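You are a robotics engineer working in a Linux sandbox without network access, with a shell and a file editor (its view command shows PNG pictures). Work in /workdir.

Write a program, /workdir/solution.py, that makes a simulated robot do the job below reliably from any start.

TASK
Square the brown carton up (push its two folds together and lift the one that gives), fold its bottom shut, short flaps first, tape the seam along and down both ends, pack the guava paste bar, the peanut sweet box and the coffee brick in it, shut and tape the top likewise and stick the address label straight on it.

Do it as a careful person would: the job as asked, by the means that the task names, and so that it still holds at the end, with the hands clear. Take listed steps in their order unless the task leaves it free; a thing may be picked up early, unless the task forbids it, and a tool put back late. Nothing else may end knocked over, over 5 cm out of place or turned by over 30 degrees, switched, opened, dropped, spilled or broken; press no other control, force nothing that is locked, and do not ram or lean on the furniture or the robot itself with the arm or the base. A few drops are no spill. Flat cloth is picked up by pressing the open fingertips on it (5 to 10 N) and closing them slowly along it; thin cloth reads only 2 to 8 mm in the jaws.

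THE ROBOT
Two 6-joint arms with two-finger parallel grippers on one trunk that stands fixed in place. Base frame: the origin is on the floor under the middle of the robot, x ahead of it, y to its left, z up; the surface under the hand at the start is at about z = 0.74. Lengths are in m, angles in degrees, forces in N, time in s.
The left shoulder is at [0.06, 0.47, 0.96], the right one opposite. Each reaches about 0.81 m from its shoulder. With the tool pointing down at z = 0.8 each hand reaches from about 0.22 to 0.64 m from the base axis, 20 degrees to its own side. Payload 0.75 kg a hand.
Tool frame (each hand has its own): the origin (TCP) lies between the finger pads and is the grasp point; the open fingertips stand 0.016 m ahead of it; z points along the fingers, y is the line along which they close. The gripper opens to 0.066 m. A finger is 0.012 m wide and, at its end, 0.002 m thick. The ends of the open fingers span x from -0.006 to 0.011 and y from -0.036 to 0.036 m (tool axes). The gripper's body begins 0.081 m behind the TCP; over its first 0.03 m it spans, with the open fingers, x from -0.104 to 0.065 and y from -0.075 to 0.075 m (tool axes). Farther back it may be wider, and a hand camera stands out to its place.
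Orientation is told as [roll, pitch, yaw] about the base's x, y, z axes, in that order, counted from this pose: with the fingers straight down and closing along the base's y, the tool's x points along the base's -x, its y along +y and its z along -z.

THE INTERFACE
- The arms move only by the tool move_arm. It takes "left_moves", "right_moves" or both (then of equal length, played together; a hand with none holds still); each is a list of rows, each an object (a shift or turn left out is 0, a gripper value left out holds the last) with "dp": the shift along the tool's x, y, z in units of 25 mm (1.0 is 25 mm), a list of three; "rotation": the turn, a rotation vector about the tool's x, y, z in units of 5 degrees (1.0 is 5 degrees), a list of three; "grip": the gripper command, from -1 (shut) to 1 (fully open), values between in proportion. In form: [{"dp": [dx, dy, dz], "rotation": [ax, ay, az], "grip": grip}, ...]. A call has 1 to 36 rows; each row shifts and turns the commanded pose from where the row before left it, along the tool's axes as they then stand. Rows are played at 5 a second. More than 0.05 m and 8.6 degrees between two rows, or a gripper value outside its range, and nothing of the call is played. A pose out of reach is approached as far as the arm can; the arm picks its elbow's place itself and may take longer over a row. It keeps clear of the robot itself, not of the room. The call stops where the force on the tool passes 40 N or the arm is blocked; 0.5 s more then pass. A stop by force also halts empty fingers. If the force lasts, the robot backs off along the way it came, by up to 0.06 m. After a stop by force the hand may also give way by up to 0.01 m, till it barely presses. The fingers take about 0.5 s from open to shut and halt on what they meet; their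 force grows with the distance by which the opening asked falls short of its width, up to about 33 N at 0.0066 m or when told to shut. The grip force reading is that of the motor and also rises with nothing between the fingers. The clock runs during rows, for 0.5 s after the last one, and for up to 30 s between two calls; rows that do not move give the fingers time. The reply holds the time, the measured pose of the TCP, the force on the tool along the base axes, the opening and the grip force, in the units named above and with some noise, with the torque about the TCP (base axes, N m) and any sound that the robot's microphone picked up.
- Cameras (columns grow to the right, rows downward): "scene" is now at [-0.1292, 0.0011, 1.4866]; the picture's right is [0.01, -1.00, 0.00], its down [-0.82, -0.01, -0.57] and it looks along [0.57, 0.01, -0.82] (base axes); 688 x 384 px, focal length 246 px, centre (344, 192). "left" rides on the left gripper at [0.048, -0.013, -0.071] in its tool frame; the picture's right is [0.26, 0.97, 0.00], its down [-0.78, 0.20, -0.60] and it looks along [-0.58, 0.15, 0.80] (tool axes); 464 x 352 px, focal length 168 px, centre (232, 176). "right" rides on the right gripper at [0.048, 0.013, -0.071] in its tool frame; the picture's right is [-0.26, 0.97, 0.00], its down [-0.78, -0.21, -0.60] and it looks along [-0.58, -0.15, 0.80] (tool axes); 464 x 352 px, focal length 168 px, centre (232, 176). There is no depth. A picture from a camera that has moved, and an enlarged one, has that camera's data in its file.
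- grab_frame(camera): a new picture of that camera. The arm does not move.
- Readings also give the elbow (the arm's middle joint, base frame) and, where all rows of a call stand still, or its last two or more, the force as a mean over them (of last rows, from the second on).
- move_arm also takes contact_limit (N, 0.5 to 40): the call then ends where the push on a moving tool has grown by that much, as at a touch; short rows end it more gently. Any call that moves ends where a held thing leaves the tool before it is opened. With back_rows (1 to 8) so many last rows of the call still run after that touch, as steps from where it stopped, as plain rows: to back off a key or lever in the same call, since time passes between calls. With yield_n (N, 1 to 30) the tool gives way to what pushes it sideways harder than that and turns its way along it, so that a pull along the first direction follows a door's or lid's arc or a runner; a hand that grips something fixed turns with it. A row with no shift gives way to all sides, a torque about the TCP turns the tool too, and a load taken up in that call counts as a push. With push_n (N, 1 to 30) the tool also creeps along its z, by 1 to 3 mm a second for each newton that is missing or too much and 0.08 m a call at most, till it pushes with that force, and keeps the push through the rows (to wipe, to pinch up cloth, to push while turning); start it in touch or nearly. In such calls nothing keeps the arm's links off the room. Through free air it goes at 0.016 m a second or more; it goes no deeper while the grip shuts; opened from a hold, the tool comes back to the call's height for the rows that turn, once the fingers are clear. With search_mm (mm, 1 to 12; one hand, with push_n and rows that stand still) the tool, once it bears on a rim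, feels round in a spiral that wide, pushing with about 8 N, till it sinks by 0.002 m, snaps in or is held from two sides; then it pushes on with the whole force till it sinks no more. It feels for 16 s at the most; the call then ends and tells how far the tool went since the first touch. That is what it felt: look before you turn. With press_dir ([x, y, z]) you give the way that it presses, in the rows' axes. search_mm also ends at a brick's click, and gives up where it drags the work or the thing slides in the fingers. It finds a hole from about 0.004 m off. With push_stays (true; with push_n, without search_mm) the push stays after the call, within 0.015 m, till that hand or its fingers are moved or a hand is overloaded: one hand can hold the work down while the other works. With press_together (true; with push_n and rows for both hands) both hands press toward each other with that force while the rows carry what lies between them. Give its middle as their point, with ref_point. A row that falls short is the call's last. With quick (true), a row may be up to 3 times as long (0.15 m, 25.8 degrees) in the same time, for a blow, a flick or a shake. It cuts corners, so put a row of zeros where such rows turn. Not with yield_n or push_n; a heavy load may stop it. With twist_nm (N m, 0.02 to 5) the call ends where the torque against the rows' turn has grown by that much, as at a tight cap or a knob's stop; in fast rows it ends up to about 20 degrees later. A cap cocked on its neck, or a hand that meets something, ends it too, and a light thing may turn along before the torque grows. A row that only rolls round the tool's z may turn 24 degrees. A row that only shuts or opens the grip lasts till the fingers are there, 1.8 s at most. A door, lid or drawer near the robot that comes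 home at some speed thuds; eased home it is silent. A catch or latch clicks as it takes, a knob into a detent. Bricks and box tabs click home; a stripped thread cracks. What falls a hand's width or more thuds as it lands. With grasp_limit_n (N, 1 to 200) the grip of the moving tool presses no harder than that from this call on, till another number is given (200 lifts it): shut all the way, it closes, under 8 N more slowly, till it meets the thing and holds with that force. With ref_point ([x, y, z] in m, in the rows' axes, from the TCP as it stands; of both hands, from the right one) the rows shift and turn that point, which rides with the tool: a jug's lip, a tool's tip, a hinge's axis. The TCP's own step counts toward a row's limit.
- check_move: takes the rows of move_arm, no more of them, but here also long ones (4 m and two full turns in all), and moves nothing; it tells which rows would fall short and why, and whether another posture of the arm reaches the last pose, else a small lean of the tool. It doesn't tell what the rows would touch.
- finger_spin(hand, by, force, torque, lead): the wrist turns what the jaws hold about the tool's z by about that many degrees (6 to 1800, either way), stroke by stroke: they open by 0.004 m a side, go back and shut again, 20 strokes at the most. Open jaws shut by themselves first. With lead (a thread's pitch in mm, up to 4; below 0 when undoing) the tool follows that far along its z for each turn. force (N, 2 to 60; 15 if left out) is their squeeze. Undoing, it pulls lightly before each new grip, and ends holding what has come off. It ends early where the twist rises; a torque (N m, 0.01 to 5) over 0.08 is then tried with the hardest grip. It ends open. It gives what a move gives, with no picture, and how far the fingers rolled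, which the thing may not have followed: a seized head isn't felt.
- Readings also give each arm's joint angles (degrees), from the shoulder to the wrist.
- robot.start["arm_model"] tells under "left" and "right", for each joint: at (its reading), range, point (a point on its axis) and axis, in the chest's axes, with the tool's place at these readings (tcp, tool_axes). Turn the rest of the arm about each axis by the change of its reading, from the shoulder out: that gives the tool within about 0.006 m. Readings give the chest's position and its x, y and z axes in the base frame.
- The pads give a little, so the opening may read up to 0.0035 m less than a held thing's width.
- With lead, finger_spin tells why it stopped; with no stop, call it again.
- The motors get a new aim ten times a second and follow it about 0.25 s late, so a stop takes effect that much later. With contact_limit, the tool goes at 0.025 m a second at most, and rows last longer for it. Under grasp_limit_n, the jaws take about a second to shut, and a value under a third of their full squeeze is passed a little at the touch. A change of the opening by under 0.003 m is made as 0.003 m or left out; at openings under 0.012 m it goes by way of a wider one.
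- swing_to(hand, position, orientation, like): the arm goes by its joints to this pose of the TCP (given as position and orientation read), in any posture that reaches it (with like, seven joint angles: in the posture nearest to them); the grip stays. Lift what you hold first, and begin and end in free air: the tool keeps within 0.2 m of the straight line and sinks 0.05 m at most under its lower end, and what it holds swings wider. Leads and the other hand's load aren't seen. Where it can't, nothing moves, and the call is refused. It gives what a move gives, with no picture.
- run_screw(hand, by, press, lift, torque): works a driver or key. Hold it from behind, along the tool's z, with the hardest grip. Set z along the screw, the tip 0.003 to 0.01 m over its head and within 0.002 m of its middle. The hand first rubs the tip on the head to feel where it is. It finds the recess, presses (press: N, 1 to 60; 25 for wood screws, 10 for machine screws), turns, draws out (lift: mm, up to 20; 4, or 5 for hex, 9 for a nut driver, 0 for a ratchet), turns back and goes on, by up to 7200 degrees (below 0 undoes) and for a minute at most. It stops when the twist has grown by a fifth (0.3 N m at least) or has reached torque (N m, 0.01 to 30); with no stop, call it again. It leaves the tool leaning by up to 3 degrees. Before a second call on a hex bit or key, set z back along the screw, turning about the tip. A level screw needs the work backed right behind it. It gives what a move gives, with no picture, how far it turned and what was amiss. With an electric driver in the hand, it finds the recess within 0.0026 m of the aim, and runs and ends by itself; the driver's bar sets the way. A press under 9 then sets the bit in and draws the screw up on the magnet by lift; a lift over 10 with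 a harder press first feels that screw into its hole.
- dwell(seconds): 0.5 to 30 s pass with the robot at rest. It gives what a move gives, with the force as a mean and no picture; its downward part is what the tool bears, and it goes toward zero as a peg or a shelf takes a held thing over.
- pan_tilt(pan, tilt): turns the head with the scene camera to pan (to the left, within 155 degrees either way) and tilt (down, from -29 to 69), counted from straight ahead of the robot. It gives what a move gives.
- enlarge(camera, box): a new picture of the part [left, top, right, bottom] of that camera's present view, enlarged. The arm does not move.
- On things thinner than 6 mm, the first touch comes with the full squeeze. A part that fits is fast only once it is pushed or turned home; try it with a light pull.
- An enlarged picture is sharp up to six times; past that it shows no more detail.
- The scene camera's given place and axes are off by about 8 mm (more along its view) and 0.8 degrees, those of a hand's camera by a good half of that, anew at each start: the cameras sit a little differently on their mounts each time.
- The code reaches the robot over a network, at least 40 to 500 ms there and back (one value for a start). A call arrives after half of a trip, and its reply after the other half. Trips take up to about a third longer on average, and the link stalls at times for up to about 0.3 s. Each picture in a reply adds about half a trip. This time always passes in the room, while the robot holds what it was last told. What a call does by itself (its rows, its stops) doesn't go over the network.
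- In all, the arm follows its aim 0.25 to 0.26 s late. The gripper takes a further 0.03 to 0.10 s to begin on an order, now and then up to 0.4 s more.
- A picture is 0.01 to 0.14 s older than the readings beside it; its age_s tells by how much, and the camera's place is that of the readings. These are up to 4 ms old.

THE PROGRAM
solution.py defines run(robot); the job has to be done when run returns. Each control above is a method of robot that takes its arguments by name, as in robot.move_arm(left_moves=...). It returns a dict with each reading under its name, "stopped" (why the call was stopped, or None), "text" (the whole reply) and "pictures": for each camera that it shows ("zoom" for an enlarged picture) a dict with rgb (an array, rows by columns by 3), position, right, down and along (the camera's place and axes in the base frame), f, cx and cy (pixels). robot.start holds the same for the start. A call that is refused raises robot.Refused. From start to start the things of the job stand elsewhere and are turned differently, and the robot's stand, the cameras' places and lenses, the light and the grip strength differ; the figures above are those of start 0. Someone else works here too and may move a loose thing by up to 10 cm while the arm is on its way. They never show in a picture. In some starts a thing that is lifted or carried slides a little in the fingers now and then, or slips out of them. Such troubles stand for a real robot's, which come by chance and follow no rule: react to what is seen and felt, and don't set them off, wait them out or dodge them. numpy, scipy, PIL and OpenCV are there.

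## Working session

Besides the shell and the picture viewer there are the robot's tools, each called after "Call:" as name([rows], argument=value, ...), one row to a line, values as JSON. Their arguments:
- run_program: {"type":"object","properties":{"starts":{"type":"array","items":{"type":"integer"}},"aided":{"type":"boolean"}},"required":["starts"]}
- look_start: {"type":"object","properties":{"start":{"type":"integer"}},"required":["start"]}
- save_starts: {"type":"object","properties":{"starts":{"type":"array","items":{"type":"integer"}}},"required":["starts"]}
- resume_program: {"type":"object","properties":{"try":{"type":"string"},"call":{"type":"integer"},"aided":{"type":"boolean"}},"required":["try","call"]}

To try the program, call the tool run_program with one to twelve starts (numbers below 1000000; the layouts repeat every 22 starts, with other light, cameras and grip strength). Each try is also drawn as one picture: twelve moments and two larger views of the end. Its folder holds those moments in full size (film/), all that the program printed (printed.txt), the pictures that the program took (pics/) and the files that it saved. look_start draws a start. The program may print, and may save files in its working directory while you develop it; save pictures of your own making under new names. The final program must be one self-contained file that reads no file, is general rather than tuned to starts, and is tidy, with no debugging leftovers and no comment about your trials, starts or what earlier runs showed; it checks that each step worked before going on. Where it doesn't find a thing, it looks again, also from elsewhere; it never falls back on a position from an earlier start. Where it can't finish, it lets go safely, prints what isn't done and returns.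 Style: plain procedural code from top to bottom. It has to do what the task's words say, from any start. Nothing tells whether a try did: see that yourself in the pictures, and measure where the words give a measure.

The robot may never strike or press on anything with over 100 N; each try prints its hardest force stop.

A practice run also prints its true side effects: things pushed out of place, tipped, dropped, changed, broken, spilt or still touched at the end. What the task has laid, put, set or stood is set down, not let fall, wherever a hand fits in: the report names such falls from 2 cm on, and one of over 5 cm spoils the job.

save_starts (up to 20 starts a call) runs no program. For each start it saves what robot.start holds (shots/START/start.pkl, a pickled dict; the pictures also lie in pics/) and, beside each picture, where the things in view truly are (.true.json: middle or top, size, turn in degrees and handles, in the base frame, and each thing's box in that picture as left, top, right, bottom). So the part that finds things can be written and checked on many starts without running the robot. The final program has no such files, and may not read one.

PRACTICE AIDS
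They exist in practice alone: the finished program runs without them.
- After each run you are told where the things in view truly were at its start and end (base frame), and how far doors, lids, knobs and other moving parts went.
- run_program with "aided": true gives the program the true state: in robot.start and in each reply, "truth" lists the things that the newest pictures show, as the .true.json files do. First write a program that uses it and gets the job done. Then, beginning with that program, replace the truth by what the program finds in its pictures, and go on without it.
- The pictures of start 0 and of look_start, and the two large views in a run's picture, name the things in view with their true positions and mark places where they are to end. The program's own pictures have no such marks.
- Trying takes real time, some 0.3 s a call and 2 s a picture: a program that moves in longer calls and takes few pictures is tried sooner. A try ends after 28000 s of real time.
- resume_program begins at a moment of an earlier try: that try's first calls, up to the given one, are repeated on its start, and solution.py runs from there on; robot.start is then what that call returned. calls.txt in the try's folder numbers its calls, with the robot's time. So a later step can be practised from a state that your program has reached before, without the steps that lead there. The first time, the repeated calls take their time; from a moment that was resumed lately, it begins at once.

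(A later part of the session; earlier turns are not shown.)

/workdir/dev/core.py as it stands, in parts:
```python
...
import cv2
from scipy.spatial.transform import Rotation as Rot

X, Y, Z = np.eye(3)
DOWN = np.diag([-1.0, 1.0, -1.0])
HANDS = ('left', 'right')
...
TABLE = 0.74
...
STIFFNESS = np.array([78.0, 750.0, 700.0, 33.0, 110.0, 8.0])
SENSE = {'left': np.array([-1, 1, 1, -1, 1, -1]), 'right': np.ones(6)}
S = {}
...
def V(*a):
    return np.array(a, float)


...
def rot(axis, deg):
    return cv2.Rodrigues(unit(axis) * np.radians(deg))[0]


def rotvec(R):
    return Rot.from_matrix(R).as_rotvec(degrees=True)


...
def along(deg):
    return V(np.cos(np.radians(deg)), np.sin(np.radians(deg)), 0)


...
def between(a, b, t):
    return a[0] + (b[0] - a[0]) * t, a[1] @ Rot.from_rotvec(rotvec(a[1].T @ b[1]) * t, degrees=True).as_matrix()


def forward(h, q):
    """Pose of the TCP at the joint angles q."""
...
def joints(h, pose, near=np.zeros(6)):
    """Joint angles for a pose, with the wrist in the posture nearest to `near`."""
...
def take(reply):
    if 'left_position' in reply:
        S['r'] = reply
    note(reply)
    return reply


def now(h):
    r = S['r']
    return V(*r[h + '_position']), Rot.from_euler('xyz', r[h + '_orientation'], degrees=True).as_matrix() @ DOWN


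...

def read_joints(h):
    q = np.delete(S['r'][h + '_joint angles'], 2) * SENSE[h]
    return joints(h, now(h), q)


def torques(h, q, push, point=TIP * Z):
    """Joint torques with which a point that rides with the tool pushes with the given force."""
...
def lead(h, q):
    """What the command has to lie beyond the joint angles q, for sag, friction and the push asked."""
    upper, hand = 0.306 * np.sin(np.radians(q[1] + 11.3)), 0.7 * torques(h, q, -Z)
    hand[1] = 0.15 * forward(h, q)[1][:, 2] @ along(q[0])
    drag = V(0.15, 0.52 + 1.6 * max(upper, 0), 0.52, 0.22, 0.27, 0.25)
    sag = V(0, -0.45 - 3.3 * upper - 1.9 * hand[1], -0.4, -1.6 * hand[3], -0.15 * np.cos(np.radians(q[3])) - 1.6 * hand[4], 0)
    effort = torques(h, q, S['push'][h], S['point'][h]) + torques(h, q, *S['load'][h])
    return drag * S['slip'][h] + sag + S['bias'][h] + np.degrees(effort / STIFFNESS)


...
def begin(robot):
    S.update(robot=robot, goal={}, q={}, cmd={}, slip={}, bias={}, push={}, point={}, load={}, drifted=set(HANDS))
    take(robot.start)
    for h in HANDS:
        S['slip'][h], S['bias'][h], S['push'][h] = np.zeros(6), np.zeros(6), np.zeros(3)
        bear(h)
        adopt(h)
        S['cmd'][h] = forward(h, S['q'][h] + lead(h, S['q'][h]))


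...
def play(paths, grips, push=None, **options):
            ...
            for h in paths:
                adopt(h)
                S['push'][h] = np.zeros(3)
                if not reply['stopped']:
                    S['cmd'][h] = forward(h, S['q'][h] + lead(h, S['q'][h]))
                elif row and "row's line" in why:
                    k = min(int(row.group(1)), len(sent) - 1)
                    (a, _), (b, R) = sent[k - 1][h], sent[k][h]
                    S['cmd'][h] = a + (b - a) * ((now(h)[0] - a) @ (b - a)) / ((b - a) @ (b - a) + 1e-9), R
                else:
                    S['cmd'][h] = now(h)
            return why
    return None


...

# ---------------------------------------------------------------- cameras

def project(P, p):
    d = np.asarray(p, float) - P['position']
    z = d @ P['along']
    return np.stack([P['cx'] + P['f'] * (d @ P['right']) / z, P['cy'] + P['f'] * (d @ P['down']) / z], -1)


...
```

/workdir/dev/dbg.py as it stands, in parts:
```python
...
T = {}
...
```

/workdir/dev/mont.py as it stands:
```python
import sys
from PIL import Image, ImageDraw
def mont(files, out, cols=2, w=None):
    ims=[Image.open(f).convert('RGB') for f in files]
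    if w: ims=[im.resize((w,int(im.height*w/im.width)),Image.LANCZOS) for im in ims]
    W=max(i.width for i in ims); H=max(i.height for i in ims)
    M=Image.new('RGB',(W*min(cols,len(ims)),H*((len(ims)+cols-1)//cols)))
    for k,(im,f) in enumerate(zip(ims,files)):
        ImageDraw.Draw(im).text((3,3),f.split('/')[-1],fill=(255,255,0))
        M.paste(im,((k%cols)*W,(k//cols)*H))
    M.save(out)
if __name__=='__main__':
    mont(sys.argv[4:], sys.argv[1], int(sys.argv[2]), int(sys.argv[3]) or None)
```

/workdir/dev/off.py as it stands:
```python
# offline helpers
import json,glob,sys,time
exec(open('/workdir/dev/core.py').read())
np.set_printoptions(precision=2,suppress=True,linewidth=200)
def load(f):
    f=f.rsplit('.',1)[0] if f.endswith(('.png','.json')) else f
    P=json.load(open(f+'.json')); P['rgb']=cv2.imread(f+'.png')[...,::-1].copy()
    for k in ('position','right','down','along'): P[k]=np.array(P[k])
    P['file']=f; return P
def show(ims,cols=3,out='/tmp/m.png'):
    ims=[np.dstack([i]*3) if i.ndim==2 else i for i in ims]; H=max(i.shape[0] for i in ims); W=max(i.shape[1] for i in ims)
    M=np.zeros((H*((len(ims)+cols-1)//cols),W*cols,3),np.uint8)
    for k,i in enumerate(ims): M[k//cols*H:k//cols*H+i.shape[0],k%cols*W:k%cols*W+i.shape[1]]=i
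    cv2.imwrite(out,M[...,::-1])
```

```bash
cd /workdir/dev
cat > k10.py <<'EOF'
exec(open('off.py').read())
import pickle
for s in range(20):
    st=pickle.load(open(f'../shots/{s}/start.pkl','rb')); line='%2d'%s
    for cam in ('scene','left'):
        P=st['pictures'][cam]; tr=json.load(open(f'../shots/{s}/pics/000_{cam}.true.json')); tr=tr if isinstance(tr,list) else tr.get('things',tr)
        hsv=cv2.cvtColor(P['rgb'].astype('f')/255,cv2.COLOR_RGB2HSV); T={t['name']:t for t in tr}
        def med(p,r=2):
            u,v=project(P,p).astype(int); 
            if not(3<u<hsv.shape[1]-3 and 3<v<hsv.shape[0]-3): return '     -     '
            a=hsv[v-r:v+r+1,u-r:u+r+1].reshape(-1,3); a=a[np.argsort(a[:,1])[int(len(a)*.7)]]; return '%3.0f,%2.0f,%3.0f '%(a[0],100*a[1],100*a[2])
        for k in ('guava paste bar','peanut sweet box','coffee brick','brown carton left wall')+(('address label',) if cam=='scene' else ()):
            line+='|'+(med(V(*T[k]['centre'])+(0.019*Z if 'carton' not in k and 'label' not in k else 0)) if k in T else '     -     ')
        if cam=='scene': line+='|'+med(V(0.28,-0.2,0.74))+'|'+med(V(1.1,0.5,0.9))+'#'
    print(line)
EOF
python3 k10.py
```

```text
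 0|  1,83, 67 | 31,86, 82 | 94,79, 24 | 32,48, 78 | 20,15,  8 |212,32, 72 | 35,12, 79 #|  0,68, 68 | 33,84, 74 |209,38, 36 | 34,45, 69 
 1|  1,82, 68 | 27,100, 47 | 91,77, 25 | 37,51, 73 |225, 2, 73 |  9,66, 16 | 44,20, 63 #|359,83, 75 | 31,83, 83 | 66,45, 47 | 35,49, 82 
 2|  6,73, 60 | 33,79, 91 | 91,74, 23 | 32,52, 73 |150,25,  3 |213,31, 59 | 37,18, 70 #|  0,69, 35 | 30,100, 52 | 69,58, 33 |     -     
 3|358,82, 76 | 30,92, 72 |100,70, 28 | 35,46, 79 |  0, 4, 21 | 13,60, 24 | 41,14, 72 #|358,85, 78 | 32,91, 68 |105,54, 32 | 38,41, 83 
 4|  2,84, 68 | 28,90, 70 | 72,67, 31 | 33,56, 71 | 30, 4, 89 |205,29, 60 | 42,21, 68 #|  5,68, 72 | 32,90, 80 | 67,64, 38 | 37,51, 74 
 5|  0,79, 67 | 29,87, 72 | 98,60, 29 | 35,45, 76 |300, 9,  9 |212,32, 73 | 38,12, 69 #|358,81, 85 | 36,71,100 |104,49, 36 | 35,44, 89 
 6|357,77, 81 | 39,74, 89 |118,66, 29 | 37,42, 80 | 36, 2, 96 |209,29, 78 | 34, 8, 82 #|  7,29, 99 | 30,94, 64 | 98,50, 39 | 40,38, 84 
 7|  1,83, 73 | 34,97, 74 |108,69, 29 | 41,41, 89 | 48,25,  8 |205,26, 84 | 53,13, 79 #|  2,46, 95 | 36,92, 69 |102,55, 38 | 40,45, 95 
 8|  5,77, 71 | 27,95, 67 | 81,61, 33 | 33,59, 71 | 52, 3,100 |207,25, 62 | 39,24, 70 #|359,87, 66 | 32,84, 84 | 68,82, 29 | 34,56, 67 
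 9|  3,72, 60 | 30,89, 67 | 69,48, 37 | 31,50, 64 | 33, 4, 99 |212,35, 64 | 39,13, 60 #|  2,75, 54 | 33,81, 83 |214,40, 35 |260,25,  5 
10|  3,83, 73 | 25,99, 43 |104,63, 24 | 33,53, 83 | 50,32,  7 |209,25, 66 | 40,22, 78 #|360,85, 79 | 17,100, 40 | 81,53, 38 | 34,54, 82 
11|  6,66, 81 | 34,85, 81 | 73,54, 48 | 41,43, 86 | 50, 2, 99 |201,19, 77 | 47,18, 72 #|  0,79, 79 | 38,80, 77 |102,52, 35 | 39,43, 83 
12|  0,81, 65 | 33,83, 81 |120,64, 26 | 39,43, 78 |210,15, 10 |207,36, 75 | 76, 8, 70 #|  4,46, 81 | 33,76, 84 |207,36, 56 | 37,45, 77 
13|  1,75, 57 | 33,92, 58 | 90,40, 45 | 36,42, 67 |270,15,  5 |208,33, 66 | 60, 6, 62 #|     -     | 35,78, 84 | 84,29, 60 | 39,42, 84 
14|  2,73, 66 | 32,81, 74 | 94,50, 42 | 39,43, 74 |233, 4, 87 | 12,67, 18 | 50,10, 69 #|358,82, 80 | 38,78, 95 |100,41, 46 | 40,41, 82 
15|358,76, 82 | 38,76, 88 |102,62, 32 | 36,42, 88 |  0, 0,100 |208,28, 85 | 38, 9, 86 #|357,82, 85 | 33,90, 71 | 93,43, 39 | 35,43, 83 
16|  3,65, 78 | 34,83, 79 |100,62, 31 | 41,43, 84 |120,17,  9 |204,27, 78 | 60,12, 68 #|  8,33, 82 | 35,77, 77 | 82,41, 47 | 39,44, 74 
17|  7,65, 71 | 28,76, 76 | 72,51, 41 | 33,50, 76 |  0, 2, 89 | 12,71, 19 | 38,15, 72 #|359,83, 67 | 32,82, 70 | 77,42, 46 | 36,49, 71 
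18|  4,59, 72 |  0,100,  2 | 95,52, 36 | 34,48, 71 |240, 0,100 | 15,72, 21 | 47,12, 64 #|358,87, 68 | 29,85, 76 | 89,45, 39 | 33,51, 71 
19|  0,79, 68 | 31,81, 78 | 74,52, 46 | 36,48, 75 | 30,12,  7 |  3,54, 16 | 42,14, 73 #|359,73, 78 | 34,87, 75 | 82,36, 54 | 36,47, 79 
```

```bash
cd /workdir/runs/088_start4 && python3 /workdir/dev/mont.py /tmp/m.png 3 620 s01_s0.png s03_s3.png s05_s5.png s02_h0.png s04_h3.png s06_h5.png
```

```text
(no output)
```

View /tmp/m.png

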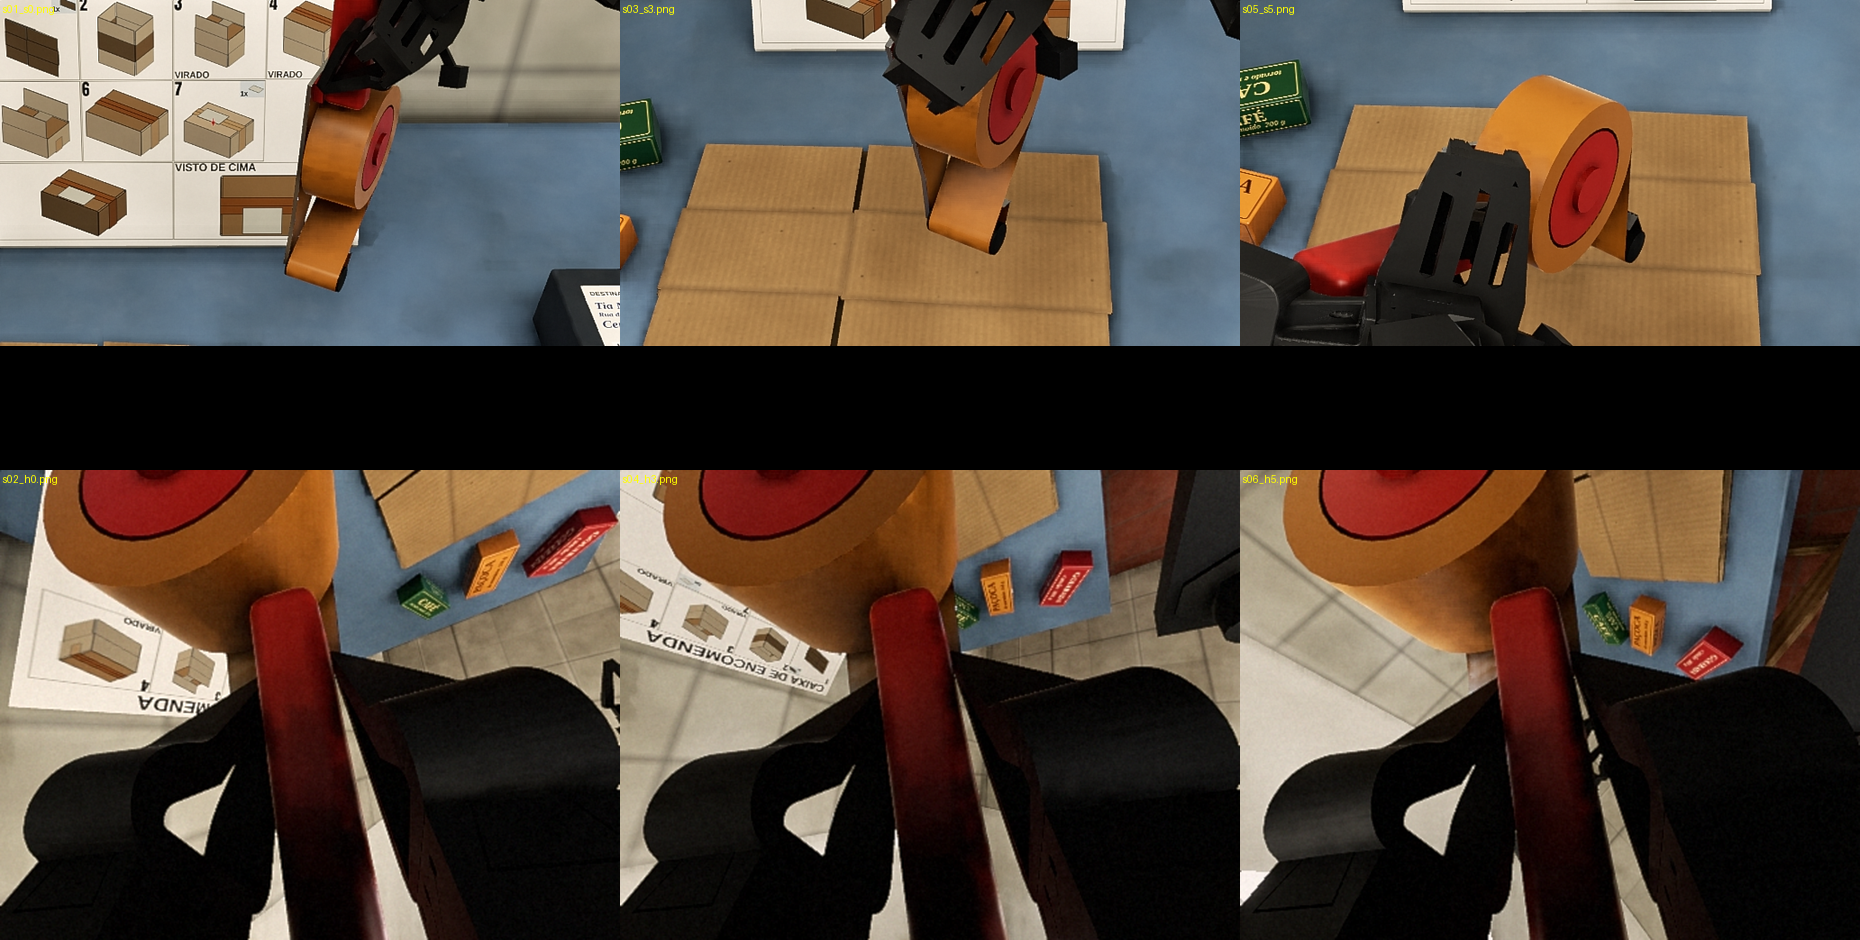

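```bash
cd /workdir/dev && mkdir -p old && cp core.py dbg.py sq.py turn.py flap.py flip.py pack.py tape.py old/ && mv e[0-9].py e[12][0-9].py lib?.py fit?.py g[1-4].py k[1-4].py flap_pinch_old.py gl.py old/ && python3 - <<'EOF'
s=open('core.py').read()
s=s.replace('''from scipy.spatial.transform import Rotation as Rot
''','''from scipy.optimize import least_squares, minimize
from scipy.spatial.transform import Rotation as Rot
''')
s=s.replace('''def rotvec(R):''','''def turned(v):
    return cv2.Rodrigues(np.radians(v))[0]


def rotvec(R):''')
s=s.replace("a[1] @ Rot.from_rotvec(rotvec(a[1].T @ b[1]) * t, degrees=True).as_matrix()","a[1] @ turned(rotvec(a[1].T @ b[1]) * t)")
s=s.replace('''def now(h):
    r = S['r']
    return V(*r[h + '_position']), Rot.from_euler('xyz', r[h + '_orientation'], degrees=True).as_matrix() @ DOWN
''','''def told(h):
    """The hand's pose as the motors tell it."""
    r = S['r']
    return V(*r[h + '_position']), Rot.from_euler('xyz', r[h + '_orientation'], degrees=True).as_matrix() @ DOWN


def read_joints(h):
    return joints(h, told(h), np.delete(S['r'][h + '_joint angles'], 2) * SENSE[h]) + S['offset'][h]


def now(h):
    return forward(h, read_joints(h))
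''')
s=s.replace('''def read_joints(h):
    q = np.delete(S['r'][h + '_joint angles'], 2) * SENSE[h]
    return joints(h, now(h), q)


''','')
s=s.replace("return drag * S['slip'][h] + sag + S['bias'][h] + np.degrees(effort / STIFFNESS)","return drag * S['slip'][h] + sag + S['bias'][h] + np.degrees(effort / STIFFNESS) - S['offset'][h]")
s=s.replace("    take(robot.start)\n","    S.update(offset={h: np.zeros(6) for h in HANDS}, mount={c: np.zeros(6) for c in HANDS + ('scene',)})\n    take(robot.start)\n")
s=s.replace("((now(h)[0] - a) @ (b - a))","((told(h)[0] - a) @ (b - a))").replace("S['cmd'][h] = now(h)","S['cmd'][h] = told(h)")
s=s[:s.index('# ---------------------------------------------------------------- cameras')].rstrip()+'\n'
open('core.py','w').write(s)
EOF
cat > cam.py <<'EOF'


# ---------------------------------------------------------------- cameras

def remount(eye, C, error):
    """A camera's place and axes, allowing for how it sits on its mount."""
    return eye + C @ error[:3], C @ turned(error[3:])


def view(P, camera):
    """A picture with its camera's true place and axes, as far as they are known."""
    eye, C = remount(V(*P['position']), np.stack([P['right'], P['down'], P['along']], 1), S['mount'][camera])
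    if camera in HANDS:
        (p, R), (true_p, true_R) = told(camera), now(camera)
        eye, C = true_p + true_R @ R.T @ (eye - p), true_R @ R.T @ C
    S['size'] = {**S.get('size', {}), camera: S.get('size', {}).get(camera, P)}
    return {'rgb': np.ascontiguousarray(P['rgb']), 'eye': eye, 'C': C, 'f': P['f'], 'middle': V(P['cx'], P['cy']) - 0.5}


def project(P, points):
    d = (points - P['eye']) @ P['C']
    return P['middle'] + P['f'] * d[..., :2] / np.maximum(d[..., 2:], 0.01)


def rays(P, pixels):
    return np.insert((pixels - P['middle']) / P['f'], 2, 1, axis=-1) @ P['C'].T


def land(P, pixels, point, normal=Z):
    """Where the rays through some pixels meet a plane."""
    d = rays(P, pixels)
    return P['eye'] + d * ((point - P['eye']) @ normal / (d @ normal))[..., None]


def picture(camera):
    return view(take(S['robot'].grab_frame(camera=camera))['pictures'][camera], camera)


def close_up(point, span):
    """The scene camera's enlarged picture of what lies round a point, `span` metres wide."""
    P = S['scene']
    size = V(*P['rgb'].shape[1::-1])
    half = size / 2 * min(1, P['f'] * span / np.linalg.norm(point - P['eye']) / size[0])
    c = np.clip(project(P, point), half, size - half)
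    return view(take(S['robot'].enlarge(camera='scene', box=[*map(float, c - half), *map(float, c + half)]))['pictures']['zoom'], 'scene')
EOF
sed -i "/S\['size'\]/d" cam.py
cat > see.py <<'EOF'


# ---------------------------------------------------------------- finding things

def colours(P):
    """For each colour of interest, a map that is 1 where it shows, -1 where it does not, and 0 where it may be hidden."""
    hue, sat, val = cv2.split(cv2.cvtColor(cv2.GaussianBlur(P['rgb'].astype('f') / 255, (0, 0), 0.8), cv2.COLOR_RGB2HSV))
    warm = (hue > 17) & (hue < 50)
    shows = {'brown': warm & (sat > 0.3), 'orange': warm & (sat > 0.68), 'red': ((hue < 11) | (hue > 335)) & (sat > 0.45),
             'green': (hue > 60) & (hue < 175) & (sat > 0.3), 'white': (sat < 0.12) & (val > 0.55)}
    hidden = (val < 0.09) | (val < 0.3) & (sat * val < 0.05)
    return {name: np.where(hidden, 0, 2 * mask - 1).astype('f') for name, mask in shows.items()}


def block(low, high):
    return V(*[(x, y, z) for x in (low[0], high[0]) for y in (low[1], high[1]) for z in (low[2], high[2])])


def drum(x, y, radius, *heights):
    return V(*[V(x, y, z) + radius * along(a) for z in heights for a in range(0, 360, 12)])


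def placed(parts, p, R):
    return [(colour, p + points @ R.T) for colour, points in parts]


def paint(P, parts):
    """Where each colour of a thing should show. Its parts are convex, and later ones cover earlier ones."""
    canvas, names = np.zeros(P['rgb'].shape[:2], np.uint8), sorted({colour for colour, _ in parts})
    for colour, points in parts:
        outline = cv2.convexHull(np.clip(16 * project(P, points), -1e5, 1e5).astype(np.int32))
        cv2.fillConvexPoly(canvas, outline, 1 + names.index(colour), shift=4)
    return {colour: cv2.inRange(canvas, 1 + k, 1 + k) for k, colour in enumerate(names)}


def agreement(P, parts):
    """Pixels that bear a thing out, less those that speak against it, and the number that it covers."""
    maps = P['colours'] = P.get('colours') or colours(P)
    areas = [(cv2.mean(maps[colour], mask)[0], cv2.countNonZero(mask)) for colour, mask in paint(P, parts).items()]
    return sum(mean * count for mean, count in areas), sum(count for _, count in areas)


def fit(pictures, shape, guess, steps, trust=0.0):
    """The figures with which a shape covers its colours best, and how well it does so (1 at best)."""
    def misfit(x):
        return trust * x @ x - sum(agreement(P, shape(*(guess + x * steps)))[0] for P in pictures)
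    x = np.zeros(len(steps))
    for size in (1, -0.3, 0.1):
        simplex = x + size * np.eye(len(x) + 1, len(x), -1)
        x = minimize(misfit, x, method='Nelder-Mead', options={'initial_simplex': simplex, 'xatol': 0.01, 'fatol': 5}).x
    score, area = np.sum([agreement(P, shape(*(guess + x * steps))) for P in pictures], 0)
    return guess + x * steps, score / max(area, 1)
EOF
cat > cal.py <<'EOF'


# ---------------------------------------------------------------- calibration on the leaflet

LEAFLET, FACING = V(0.76, 0, 0.87), V(0.87, 0, -0.5)


def grey(P):
    return cv2.cvtColor(P['rgb'], cv2.COLOR_RGB2GRAY)


def warp(image, H, size):
    return cv2.warpPerspective(image, H, size, flags=cv2.INTER_CUBIC | cv2.WARP_INVERSE_MAP)


def detail(image):
    image = np.log(image.astype('f') + 20)
    return np.clip(128 + 220 * (cv2.GaussianBlur(image, (0, 0), 1.3) - cv2.GaussianBlur(image, (0, 0), 6)), 0, 255).astype(np.uint8)


def same_print(A, B):
    """Pixels of two pictures that show the same points of the leaflet, or None."""
    a, b, size = grey(A), grey(B), A['rgb'].shape[1::-1]
    square = V((0, 0), (1, 0), (0, 1), (1, 1)) * 200 + 100
    H = cv2.findHomography(square + 150, project(B, land(A, square, LEAFLET, FACING)))[0]
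    sift = cv2.SIFT_create()
    ka, da = sift.detectAndCompute(cv2.GaussianBlur(a, (0, 0), 1), None)
    kb, db = sift.detectAndCompute(warp(b, H, (size[0] + 300, size[1] + 300)), None)
    if min(len(ka), len(kb)) < 20:
        return None
    good = [m for m, other in cv2.BFMatcher().knnMatch(da, db, k=2) if m.distance < 0.8 * other.distance]
    pa, pb = V(*[ka[m.queryIdx].pt for m in good]), V(*[kb[m.trainIdx].pt for m in good])
    corners = cv2.goodFeaturesToTrack(detail(a), 250, 0.05, 10, blockSize=9)
    clear = cv2.erode((cv2.medianBlur(b, 11) > 35).astype(np.uint8), np.ones((5, 5)), borderValue=0)
    for tolerance in (3, 1, 1):
        G, fits = cv2.findHomography(pa, pb, cv2.RANSAC, tolerance) if len(pa) > 20 else (None, None)
        if G is None or fits.sum() < 20:
            return None
        found = pa[fits[:, 0] > 0], cv2.perspectiveTransform(pb[fits[:, 0] > 0][None], H)[0]
        H = H @ G
        free = cv2.erode(warp(clear, H, size), np.ones((25, 25)))[tuple(corners[:, 0, ::-1].astype(int).T)] > 0
        moved, tracked, error = cv2.calcOpticalFlowPyrLK(detail(a), detail(warp(b, H, size)), corners, None, maxLevel=1)
        keep = free & (tracked[:, 0] > 0) & (error[:, 0] < 22)
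        pa, pb = corners[keep, 0], moved[keep, 0]
    return found


def adjust(reference, sightings):
    """Joint offsets and camera mounts with which all pictures agree about the leaflet. Returns the miss in pixels."""
    spread = np.r_[[0.008, 0.008, 0.015, 0.8, 0.8, 0.8], [0.2, 30, 30], [2, 0.5, 0.5, 4, 3, 3, 0.004, 0.004, 0.004, 0.5, 0.5, 0.5] * 2]
    def misses(x):
        scene, sheet, *arms = np.split(x * spread, (6, 9, 21))
        eye, C = remount(reference['eye'], reference['C'], scene)
        out = []
        for h, q, P, a, b in sightings:
            points = land({**reference, 'eye': eye, 'C': C}, a, LEAFLET + sheet[0] * X, turned(V(0, *sheet[1:])) @ FACING)
            offset, mount = np.split(arms[HANDS.index(h)], 2)
            (p, R), (true_p, true_R) = forward(h, q), forward(h, q + offset)
            e, K = remount(true_p + true_R @ R.T @ (P['eye'] - p), true_R @ R.T @ P['C'], mount)
            out.append((project({**P, 'eye': e, 'C': K}, points) - b).ravel())
        return np.concatenate(out)
    x = np.zeros(len(spread))
    for loss in ('linear', 'soft_l1'):
        x = least_squares(lambda x: np.r_[misses(x) / 0.6, x], x, loss=loss, max_nfev=30).x
    S['mount']['scene'], _, S['offset']['left'], S['mount']['left'], S['offset']['right'], S['mount']['right'] = np.split(x * spread, (6, 9, 15, 21, 27))
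    return np.median(np.abs(misses(x)))
EOF
cat > off.py <<'EOF'
# offline helpers
import json,glob,sys,time,pickle,os
for f in ('core','cam','see','cal'): exec(open(f'/workdir/dev/{f}.py').read())
np.set_printoptions(precision=2,suppress=True,linewidth=200)
def reset(): S.update(offset={h: np.zeros(6) for h in HANDS}, mount={c: np.zeros(6) for c in HANDS + ('scene',)})
reset()
def load(f):
    f=f.rsplit('.',1)[0] if f.endswith(('.png','.json')) else f
    J=json.load(open(f+'.json')); J['rgb']=cv2.imread(f+'.png')[...,::-1].copy(); S['r']=J['r']
    if 'eye' in J: P={**J,**{k:np.array(J[k]) for k in ('eye','C','middle')}}
    else:
        cam='scene' if J['position'][2]>1.45 else min(HANDS,key=lambda h:np.linalg.norm(told(h)[0]-J['position']))
        P={**view(J,cam),'cam':cam,'truth':J['truth'],'extra':J['extra']}
    P['file']=f; return P
def show(ims,cols=3,out='/tmp/m.png'):
    ims=[np.dstack([i]*3) if i.ndim==2 else i for i in ims]; H=max(i.shape[0] for i in ims); W=max(i.shape[1] for i in ims)
    M=np.zeros((H*((len(ims)+cols-1)//cols),W*cols,3),np.uint8)
    for k,i in enumerate(ims): M[k//cols*H:k//cols*H+i.shape[0],k%cols*W:k%cols*W+i.shape[1]]=i
    cv2.imwrite(out,M[...,::-1])
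def overlay(P,parts):
    im=P['rgb'].copy()
    for m in paint(P,parts).values(): cv2.drawContours(im,cv2.findContours(m,cv2.RETR_LIST,cv2.CHAIN_APPROX_NONE)[0],-1,(0,255,0),1)
    return im
EOF
cat > k11.py <<'EOF'
exec(open('off.py').read())
work=[V(30,31,53,22,62,-40),V(96,33,58,-62,78,21),V(45,25,90,0,60,0),V(20,30,90,-80,-70,0),V(40,30,80,60,60,60),V(20,20,80,0,70,-130)]
for run in ('089_start4','089_start5'):
    reset(); A=load(f'../runs/{run}/s02_scene_z'); obs=[]; t=time.time()
    for h in HANDS:
      for z in ('','_z'):
        for k,f in enumerate(sorted(glob.glob(f'../runs/{run}/s*_{h}{z}.png'))):
            B=load(f); r=same_print(A,B)
            if r: obs.append((k,z,(h,read_joints(h),B,*r)))
            else: print('none',f)
    print(time.time()-t); full=None
    for ks,zs in ((range(13),('','_z')),(range(13),('',)),(range(9),('',)),((0,1,2,3,5,7),('',)),((0,1,2,3,5,7),('_z',)),((0,2,4,5,8),('',)),((1,2,5,7),('',))):
        t=time.time(); m=adjust(A,[o for k,z,o in obs if k in ks and z in zs])
        tips=np.array([forward(h,q*SENSE[h]+S['offset'][h])[0] for h in HANDS for q in work])
        sc=land({**A,**dict(zip(('eye','C'),remount(A['eye'],A['C'],S['mount']['scene'])))},project(A,V((0.3,0,0.74),(0.5,0.4,0.74),(0.5,-0.4,0.74))),0.74*Z)
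        if full is None: full=tips,sc; pickle.dump((dict(S['offset']),dict(S['mount'])),open(f'cal_{run[4:]}.pkl','wb')); print(S['offset'],{k:v*([1000]*3+[1]*3) for k,v in S['mount'].items()})
        print(ks,zs,'%.2f px %.1fs'%(m,time.time()-t),'tips rms',np.sqrt(((tips-full[0])**2).mean(0))*1000,'scene',((sc-full[1])[:,:2]*1000).ravel())
EOF
python3 k11.py
```

```text
13.166563034057617
{'left': array([ 0.92, -0.29,  0.14, -1.89,  1.35, -1.34]), 'right': array([-1.47, -0.3 , -0.1 ,  4.6 ,  1.46,  2.45])} {'left': array([-0.22,  2.15,  1.26,  0.23,  0.35, -0.2 ]), 'right': array([ 0.24,  1.27, -0.72,  0.29,  0.  , -0.02]), 'scene': array([-4.75,  0.2 , 19.01,  0.48, -0.62, -0.04])}
range(0, 13) ('', '_z') 0.14 px 5.9s tips rms [0. 0. 0.] scene [0. 0. 0. 0. 0. 0.]
range(0, 13) ('',) 0.12 px 3.2s tips rms [0.17 0.11 0.31] scene [-0.13 -0.42 -0.42 -0.43 -0.02  0.51]
range(0, 9) ('',) 0.12 px 1.8s tips rms [0.36 0.33 0.25] scene [ 0.96 -0.85  0.8  -0.86  0.84 -0.46]
(0, 1, 2, 3, 5, 7) ('',) 0.11 px 1.0s tips rms [0.41 0.33 0.32] scene [ 0.63 -1.15  0.53 -0.56  0.53 -0.52]
(0, 1, 2, 3, 5, 7) ('_z',) 0.13 px 0.9s tips rms [0.48 0.4  0.45] scene [ 0.67 -1.21  0.52 -0.25  0.87 -1.55]
(0, 2, 4, 5, 8) ('',) 0.11 px 0.7s tips rms [0.4  0.46 0.62] scene [ 0.52 -0.83  0.47 -1.05 -0.14  0.46]
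(1, 2, 5, 7) ('',) 0.10 px 0.6s tips rms [0.43 0.7  0.49] scene [ 1.92 -0.7   0.99 -1.14  1.68  1.64]
none ../runs/089_start5/s16_left.png
none ../runs/089_start5/s32_right.png
none ../runs/089_start5/s34_right.png
none ../runs/089_start5/s44_right.png
none ../runs/089_start5/s46_right.png
none ../runs/089_start5/s50_right.png
12.344890594482422
{'left': array([ 1.45, -0.28,  0.25, -2.61,  0.35,  1.34]), 'right': array([-1.16,  0.13, -0.34,  4.13, -0.65, -2.47])} {'left': array([-4.49, -2.64, -7.  ,  0.13, -0.1 ,  0.06]), 'right': array([ 1.17, -3.83, -2.49,  0.22, -0.16, -0.02]), 'scene': array([ 6.38, -4.55, -2.08,  0.26, -0.61, -0.74])}
range(0, 13) ('', '_z') 0.19 px 3.6s tips rms [0. 0. 0.] scene [0. 0. 0. 0. 0. 0.]
range(0, 13) ('',) 0.16 px 1.5s tips rms [0.23 0.16 0.27] scene [ 1.47  0.9   1.6  -0.02  1.1   0.32]
range(0, 9) ('',) 0.15 px 1.3s tips rms [0.85 1.24 0.33] scene [1.61 1.95 1.54 2.38 1.56 2.86]
(0, 1, 2, 3, 5, 7) ('',) 0.15 px 0.6s tips rms [2.26 1.27 0.8 ] scene [-1.12  1.43  1.37 -0.52 -5.15  1.07]
(0, 1, 2, 3, 5, 7) ('_z',) 0.19 px 1.0s tips rms [0.66 0.61 0.67] scene [ 0.83  1.26 -0.05  0.28  0.8   1.66]
(0, 2, 4, 5, 8) ('',) 0.15 px 0.7s tips rms [0.56 0.79 1.48] scene [ 2.99 -0.44  3.51 -0.72  3.59 -1.76]
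(1, 2, 5, 7) ('',) 0.13 px 0.4s tips rms [4.56 4.3  0.67] scene [ 1.34  1.24  3.48 -6.66 -6.53  4.56]
```

```bash
cd /workdir/dev && cat > things.py <<'EOF'


# ---------------------------------------------------------------- the things' shapes

GOODS = {'guava paste bar': ('red', V(0.11, 0.055, 0.038), 3.0), 'peanut sweet box': ('orange', V(0.125, 0.056, 0.038), 1.6),
         'coffee brick': ('green', V(0.13, 0.057, 0.042), 2.0)}
GUN = [('orange', drum(0.0345, 0.0085, 0.054, -0.022, 0.026)), ('red', drum(0.0345, 0.0085, 0.035, 0.026)),
       ('red', block((-0.153, -0.029, -0.016), (-0.03, -0.007, 0.016)))]


def flat_on(parts, z):
    """A shape for fit(): the parts, lying level at the height z."""
    return lambda x, y, yaw: placed(parts, V(x, y, z), rot(Z, yaw))


def tube(x, y, yaw, angle=2):
    """The carton lying on its front wall, whose middle is at x, y, with the side walls raised by the angle."""
    up = 0.17 * rot(X, -angle) @ -Y
    ring = [V(0, e, z) + k * up for e in (-0.1225, 0.1225) for k in (0, 1) for z in (0.001, 0.007)]
    return placed([('brown', V(*[p + u * X for p in ring for u in (-0.135, 0.135)]))], V(x, y, TABLE), rot(Z, yaw))
EOF
sed -i "s/('core','cam','see','cal')/('core','cam','see','cal','things')/" off.py
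cat > k12.py <<'EOF'
exec(open('off.py').read())
ims=[]
for run in ('089_start4','089_start5'):
    S['offset'],S['mount']=pickle.load(open(f'cal_{run[4:]}.pkl','rb'))
    Ps=[load(f) for f in sorted(glob.glob(f'../runs/{run}/s0[345]_scene_z.png'))]; T=load(sorted(glob.glob(f'../runs/{run}/s*.png'))[-1])['truth']
    def test(name,P,shape,g):
        t=time.time(); x,q=fit([P],shape,g+V(0.02,-0.02,10),V(0.02,0.02,10)); print('%-18s'%name,(x-g)*[1000,1000,1],'%.2f %.1fs'%(q,time.time()-t)); return shape(*g)
    parts=[]
    for k,(c,size,w) in GOODS.items(): parts+=test(k,Ps[0],flat_on([(c,block(-size/2,size/2))],TABLE+size[2]/2),V(*T[k]['centre'][:2],T[k]['yaw']))
    ims.append(overlay(Ps[0],parts))
    y=T['inside']['yaw']+90; c=V(*T['inside']['top'])+0.045*along(y); ims.append(overlay(Ps[1],test('carton',Ps[1],tube,V(c[0],c[1],y))))
    k='red tape gun'; parts=test(k,Ps[2],flat_on(GUN,0.769),V(*T[k]['centre'][:2],T[k]['yaw']))
    k='address label'; parts+=test(k,Ps[2],flat_on([('white',block((-0.038,-0.057,0),(0.038,0.057,0)))],0.815),V(*T[k]['centre'][:2],T[k]['yaw']))
    ims.append(overlay(Ps[2],parts))
show(ims)
EOF
python3 k12.py
```

```text
guava paste bar    [-3.73  0.26 -1.39] 0.57 0.0s
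peanut sweet box   [-2.97  1.6  -2.3 ] 0.84 0.0s
coffee brick       [-2.76  1.88  0.59] 0.74 0.0s
carton             [-4.01  3.29  1.22] 0.95 0.1s
red tape gun       [1.83 3.63 0.04] 0.84 0.1s
address label      [1.93 0.2  0.15] 0.96 0.0s
guava paste bar    [-0.92  0.15  2.71] 0.46 0.0s
peanut sweet box   [2.67 3.11 0.75] 0.70 0.0s
coffee brick       [ 1.57  5.7  -1.43] 0.65 0.0s
carton             [0.73 1.71 1.22] 0.93 0.1s
red tape gun       [ 9.25  2.66 -0.45] 0.78 0.1s
address label      [8.44 0.76 0.65] 0.94 0.0s
```

View /tmp/m.png

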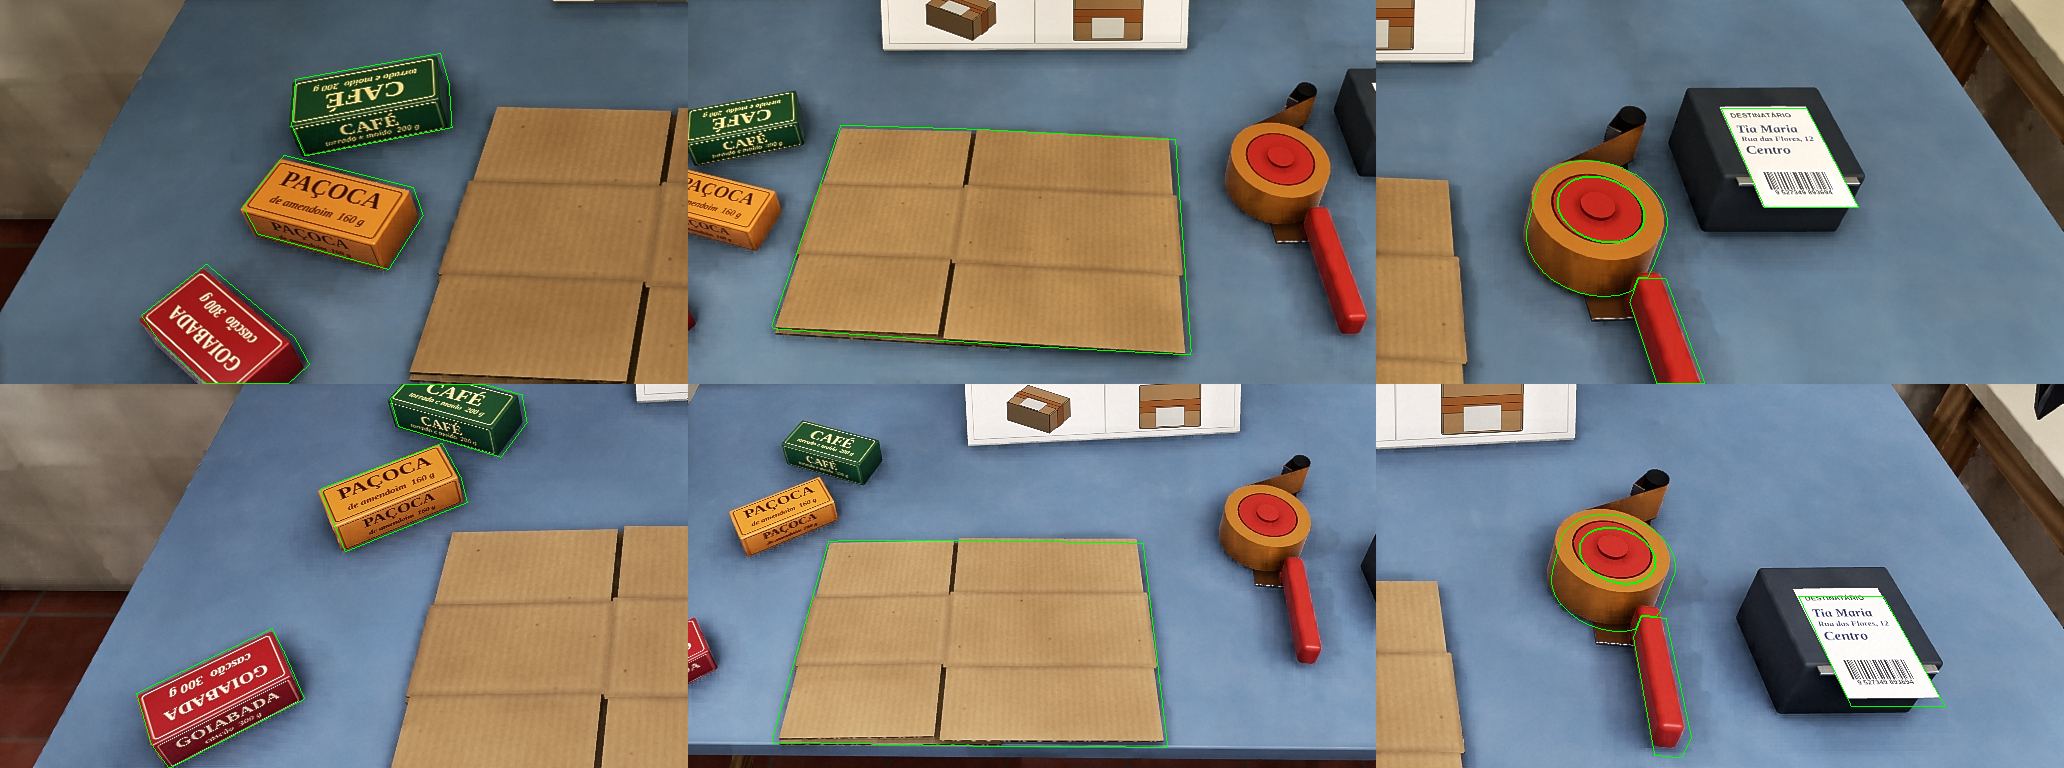

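```bash
cd /workdir/dev && cat > k13.py <<'EOF'
exec(open('off.py').read())
for run in ('089_start4','089_start5'):
    S['offset'],S['mount']=pickle.load(open(f'cal_{run[4:]}.pkl','rb'))
    fs=sorted(glob.glob(f'../runs/{run}/s*_left.png')+glob.glob(f'../runs/{run}/s*_right.png')); T=load(fs[-1])['truth']
    y=T['inside']['yaw']+90; c=V(*T['inside']['top'])+0.045*along(y)
    things={k:(flat_on([(col,block(-size/2,size/2))],TABLE+size[2]/2),V(*T[k]['centre'][:2],T[k]['yaw'])) for k,(col,size,w) in GOODS.items() if col!='green'}
    k='red tape gun'; things[k]=flat_on(GUN,0.769),V(*T[k]['centre'][:2],T[k]['yaw'])
    k='address label'; things[k]=flat_on([('white',block((-0.038,-0.057,0),(0.038,0.057,0)))],0.815),V(*T[k]['centre'][:2],T[k]['yaw'])
    things['carton']=tube,V(c[0],c[1],y)
    Ps=[load(f) for f in fs]
    for k,(shape,g) in things.items():
        out=[]
        for P in Ps:
            u=project(P,np.vstack([p for c,p in shape(*g)])); s,a=agreement(P,shape(*g))
            if a>800 and s/a>0.55 and u.min()>0 and (u<[464,352]).all():
                x,q=fit([P],shape,g,V(0.005,0.005,3)); out.append(P['cam'][0]+str(((x-g)*[1000,1000,1]).round(1)))
        print(k,*out)
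EOF
python3 k13.py
```

```text
guava paste bar
peanut sweet box l[-2.   3.1  0.4] l[ 0.2  2.9 -0.9] l[-2.1 -1.5  0.1] r[0.8 0.5 0.1]
red tape gun r[-1.5  4.8 -0.2] r[-1.3  4.7 -0.6] r[-0.9  4.3  0.3]
address label r[-2.1  0.6 -0.1] r[-1.6  0.1  0.6]
carton l[-2.  -5.2  0.4] l[-2.9  5.9  0.4] l[-3.3 -4.5  0.7] r[-6.7  6.   1.6] r[-3.2  4.6 -0.2] r[-0.3  5.1 -0.1]
guava paste bar
peanut sweet box
red tape gun
address label r[ 4.3  2.  -0.4]
carton l[-1.  -4.4  0.6] l[-1.4 -3.7  1.2] r[0.7 8.8 0.7]
```

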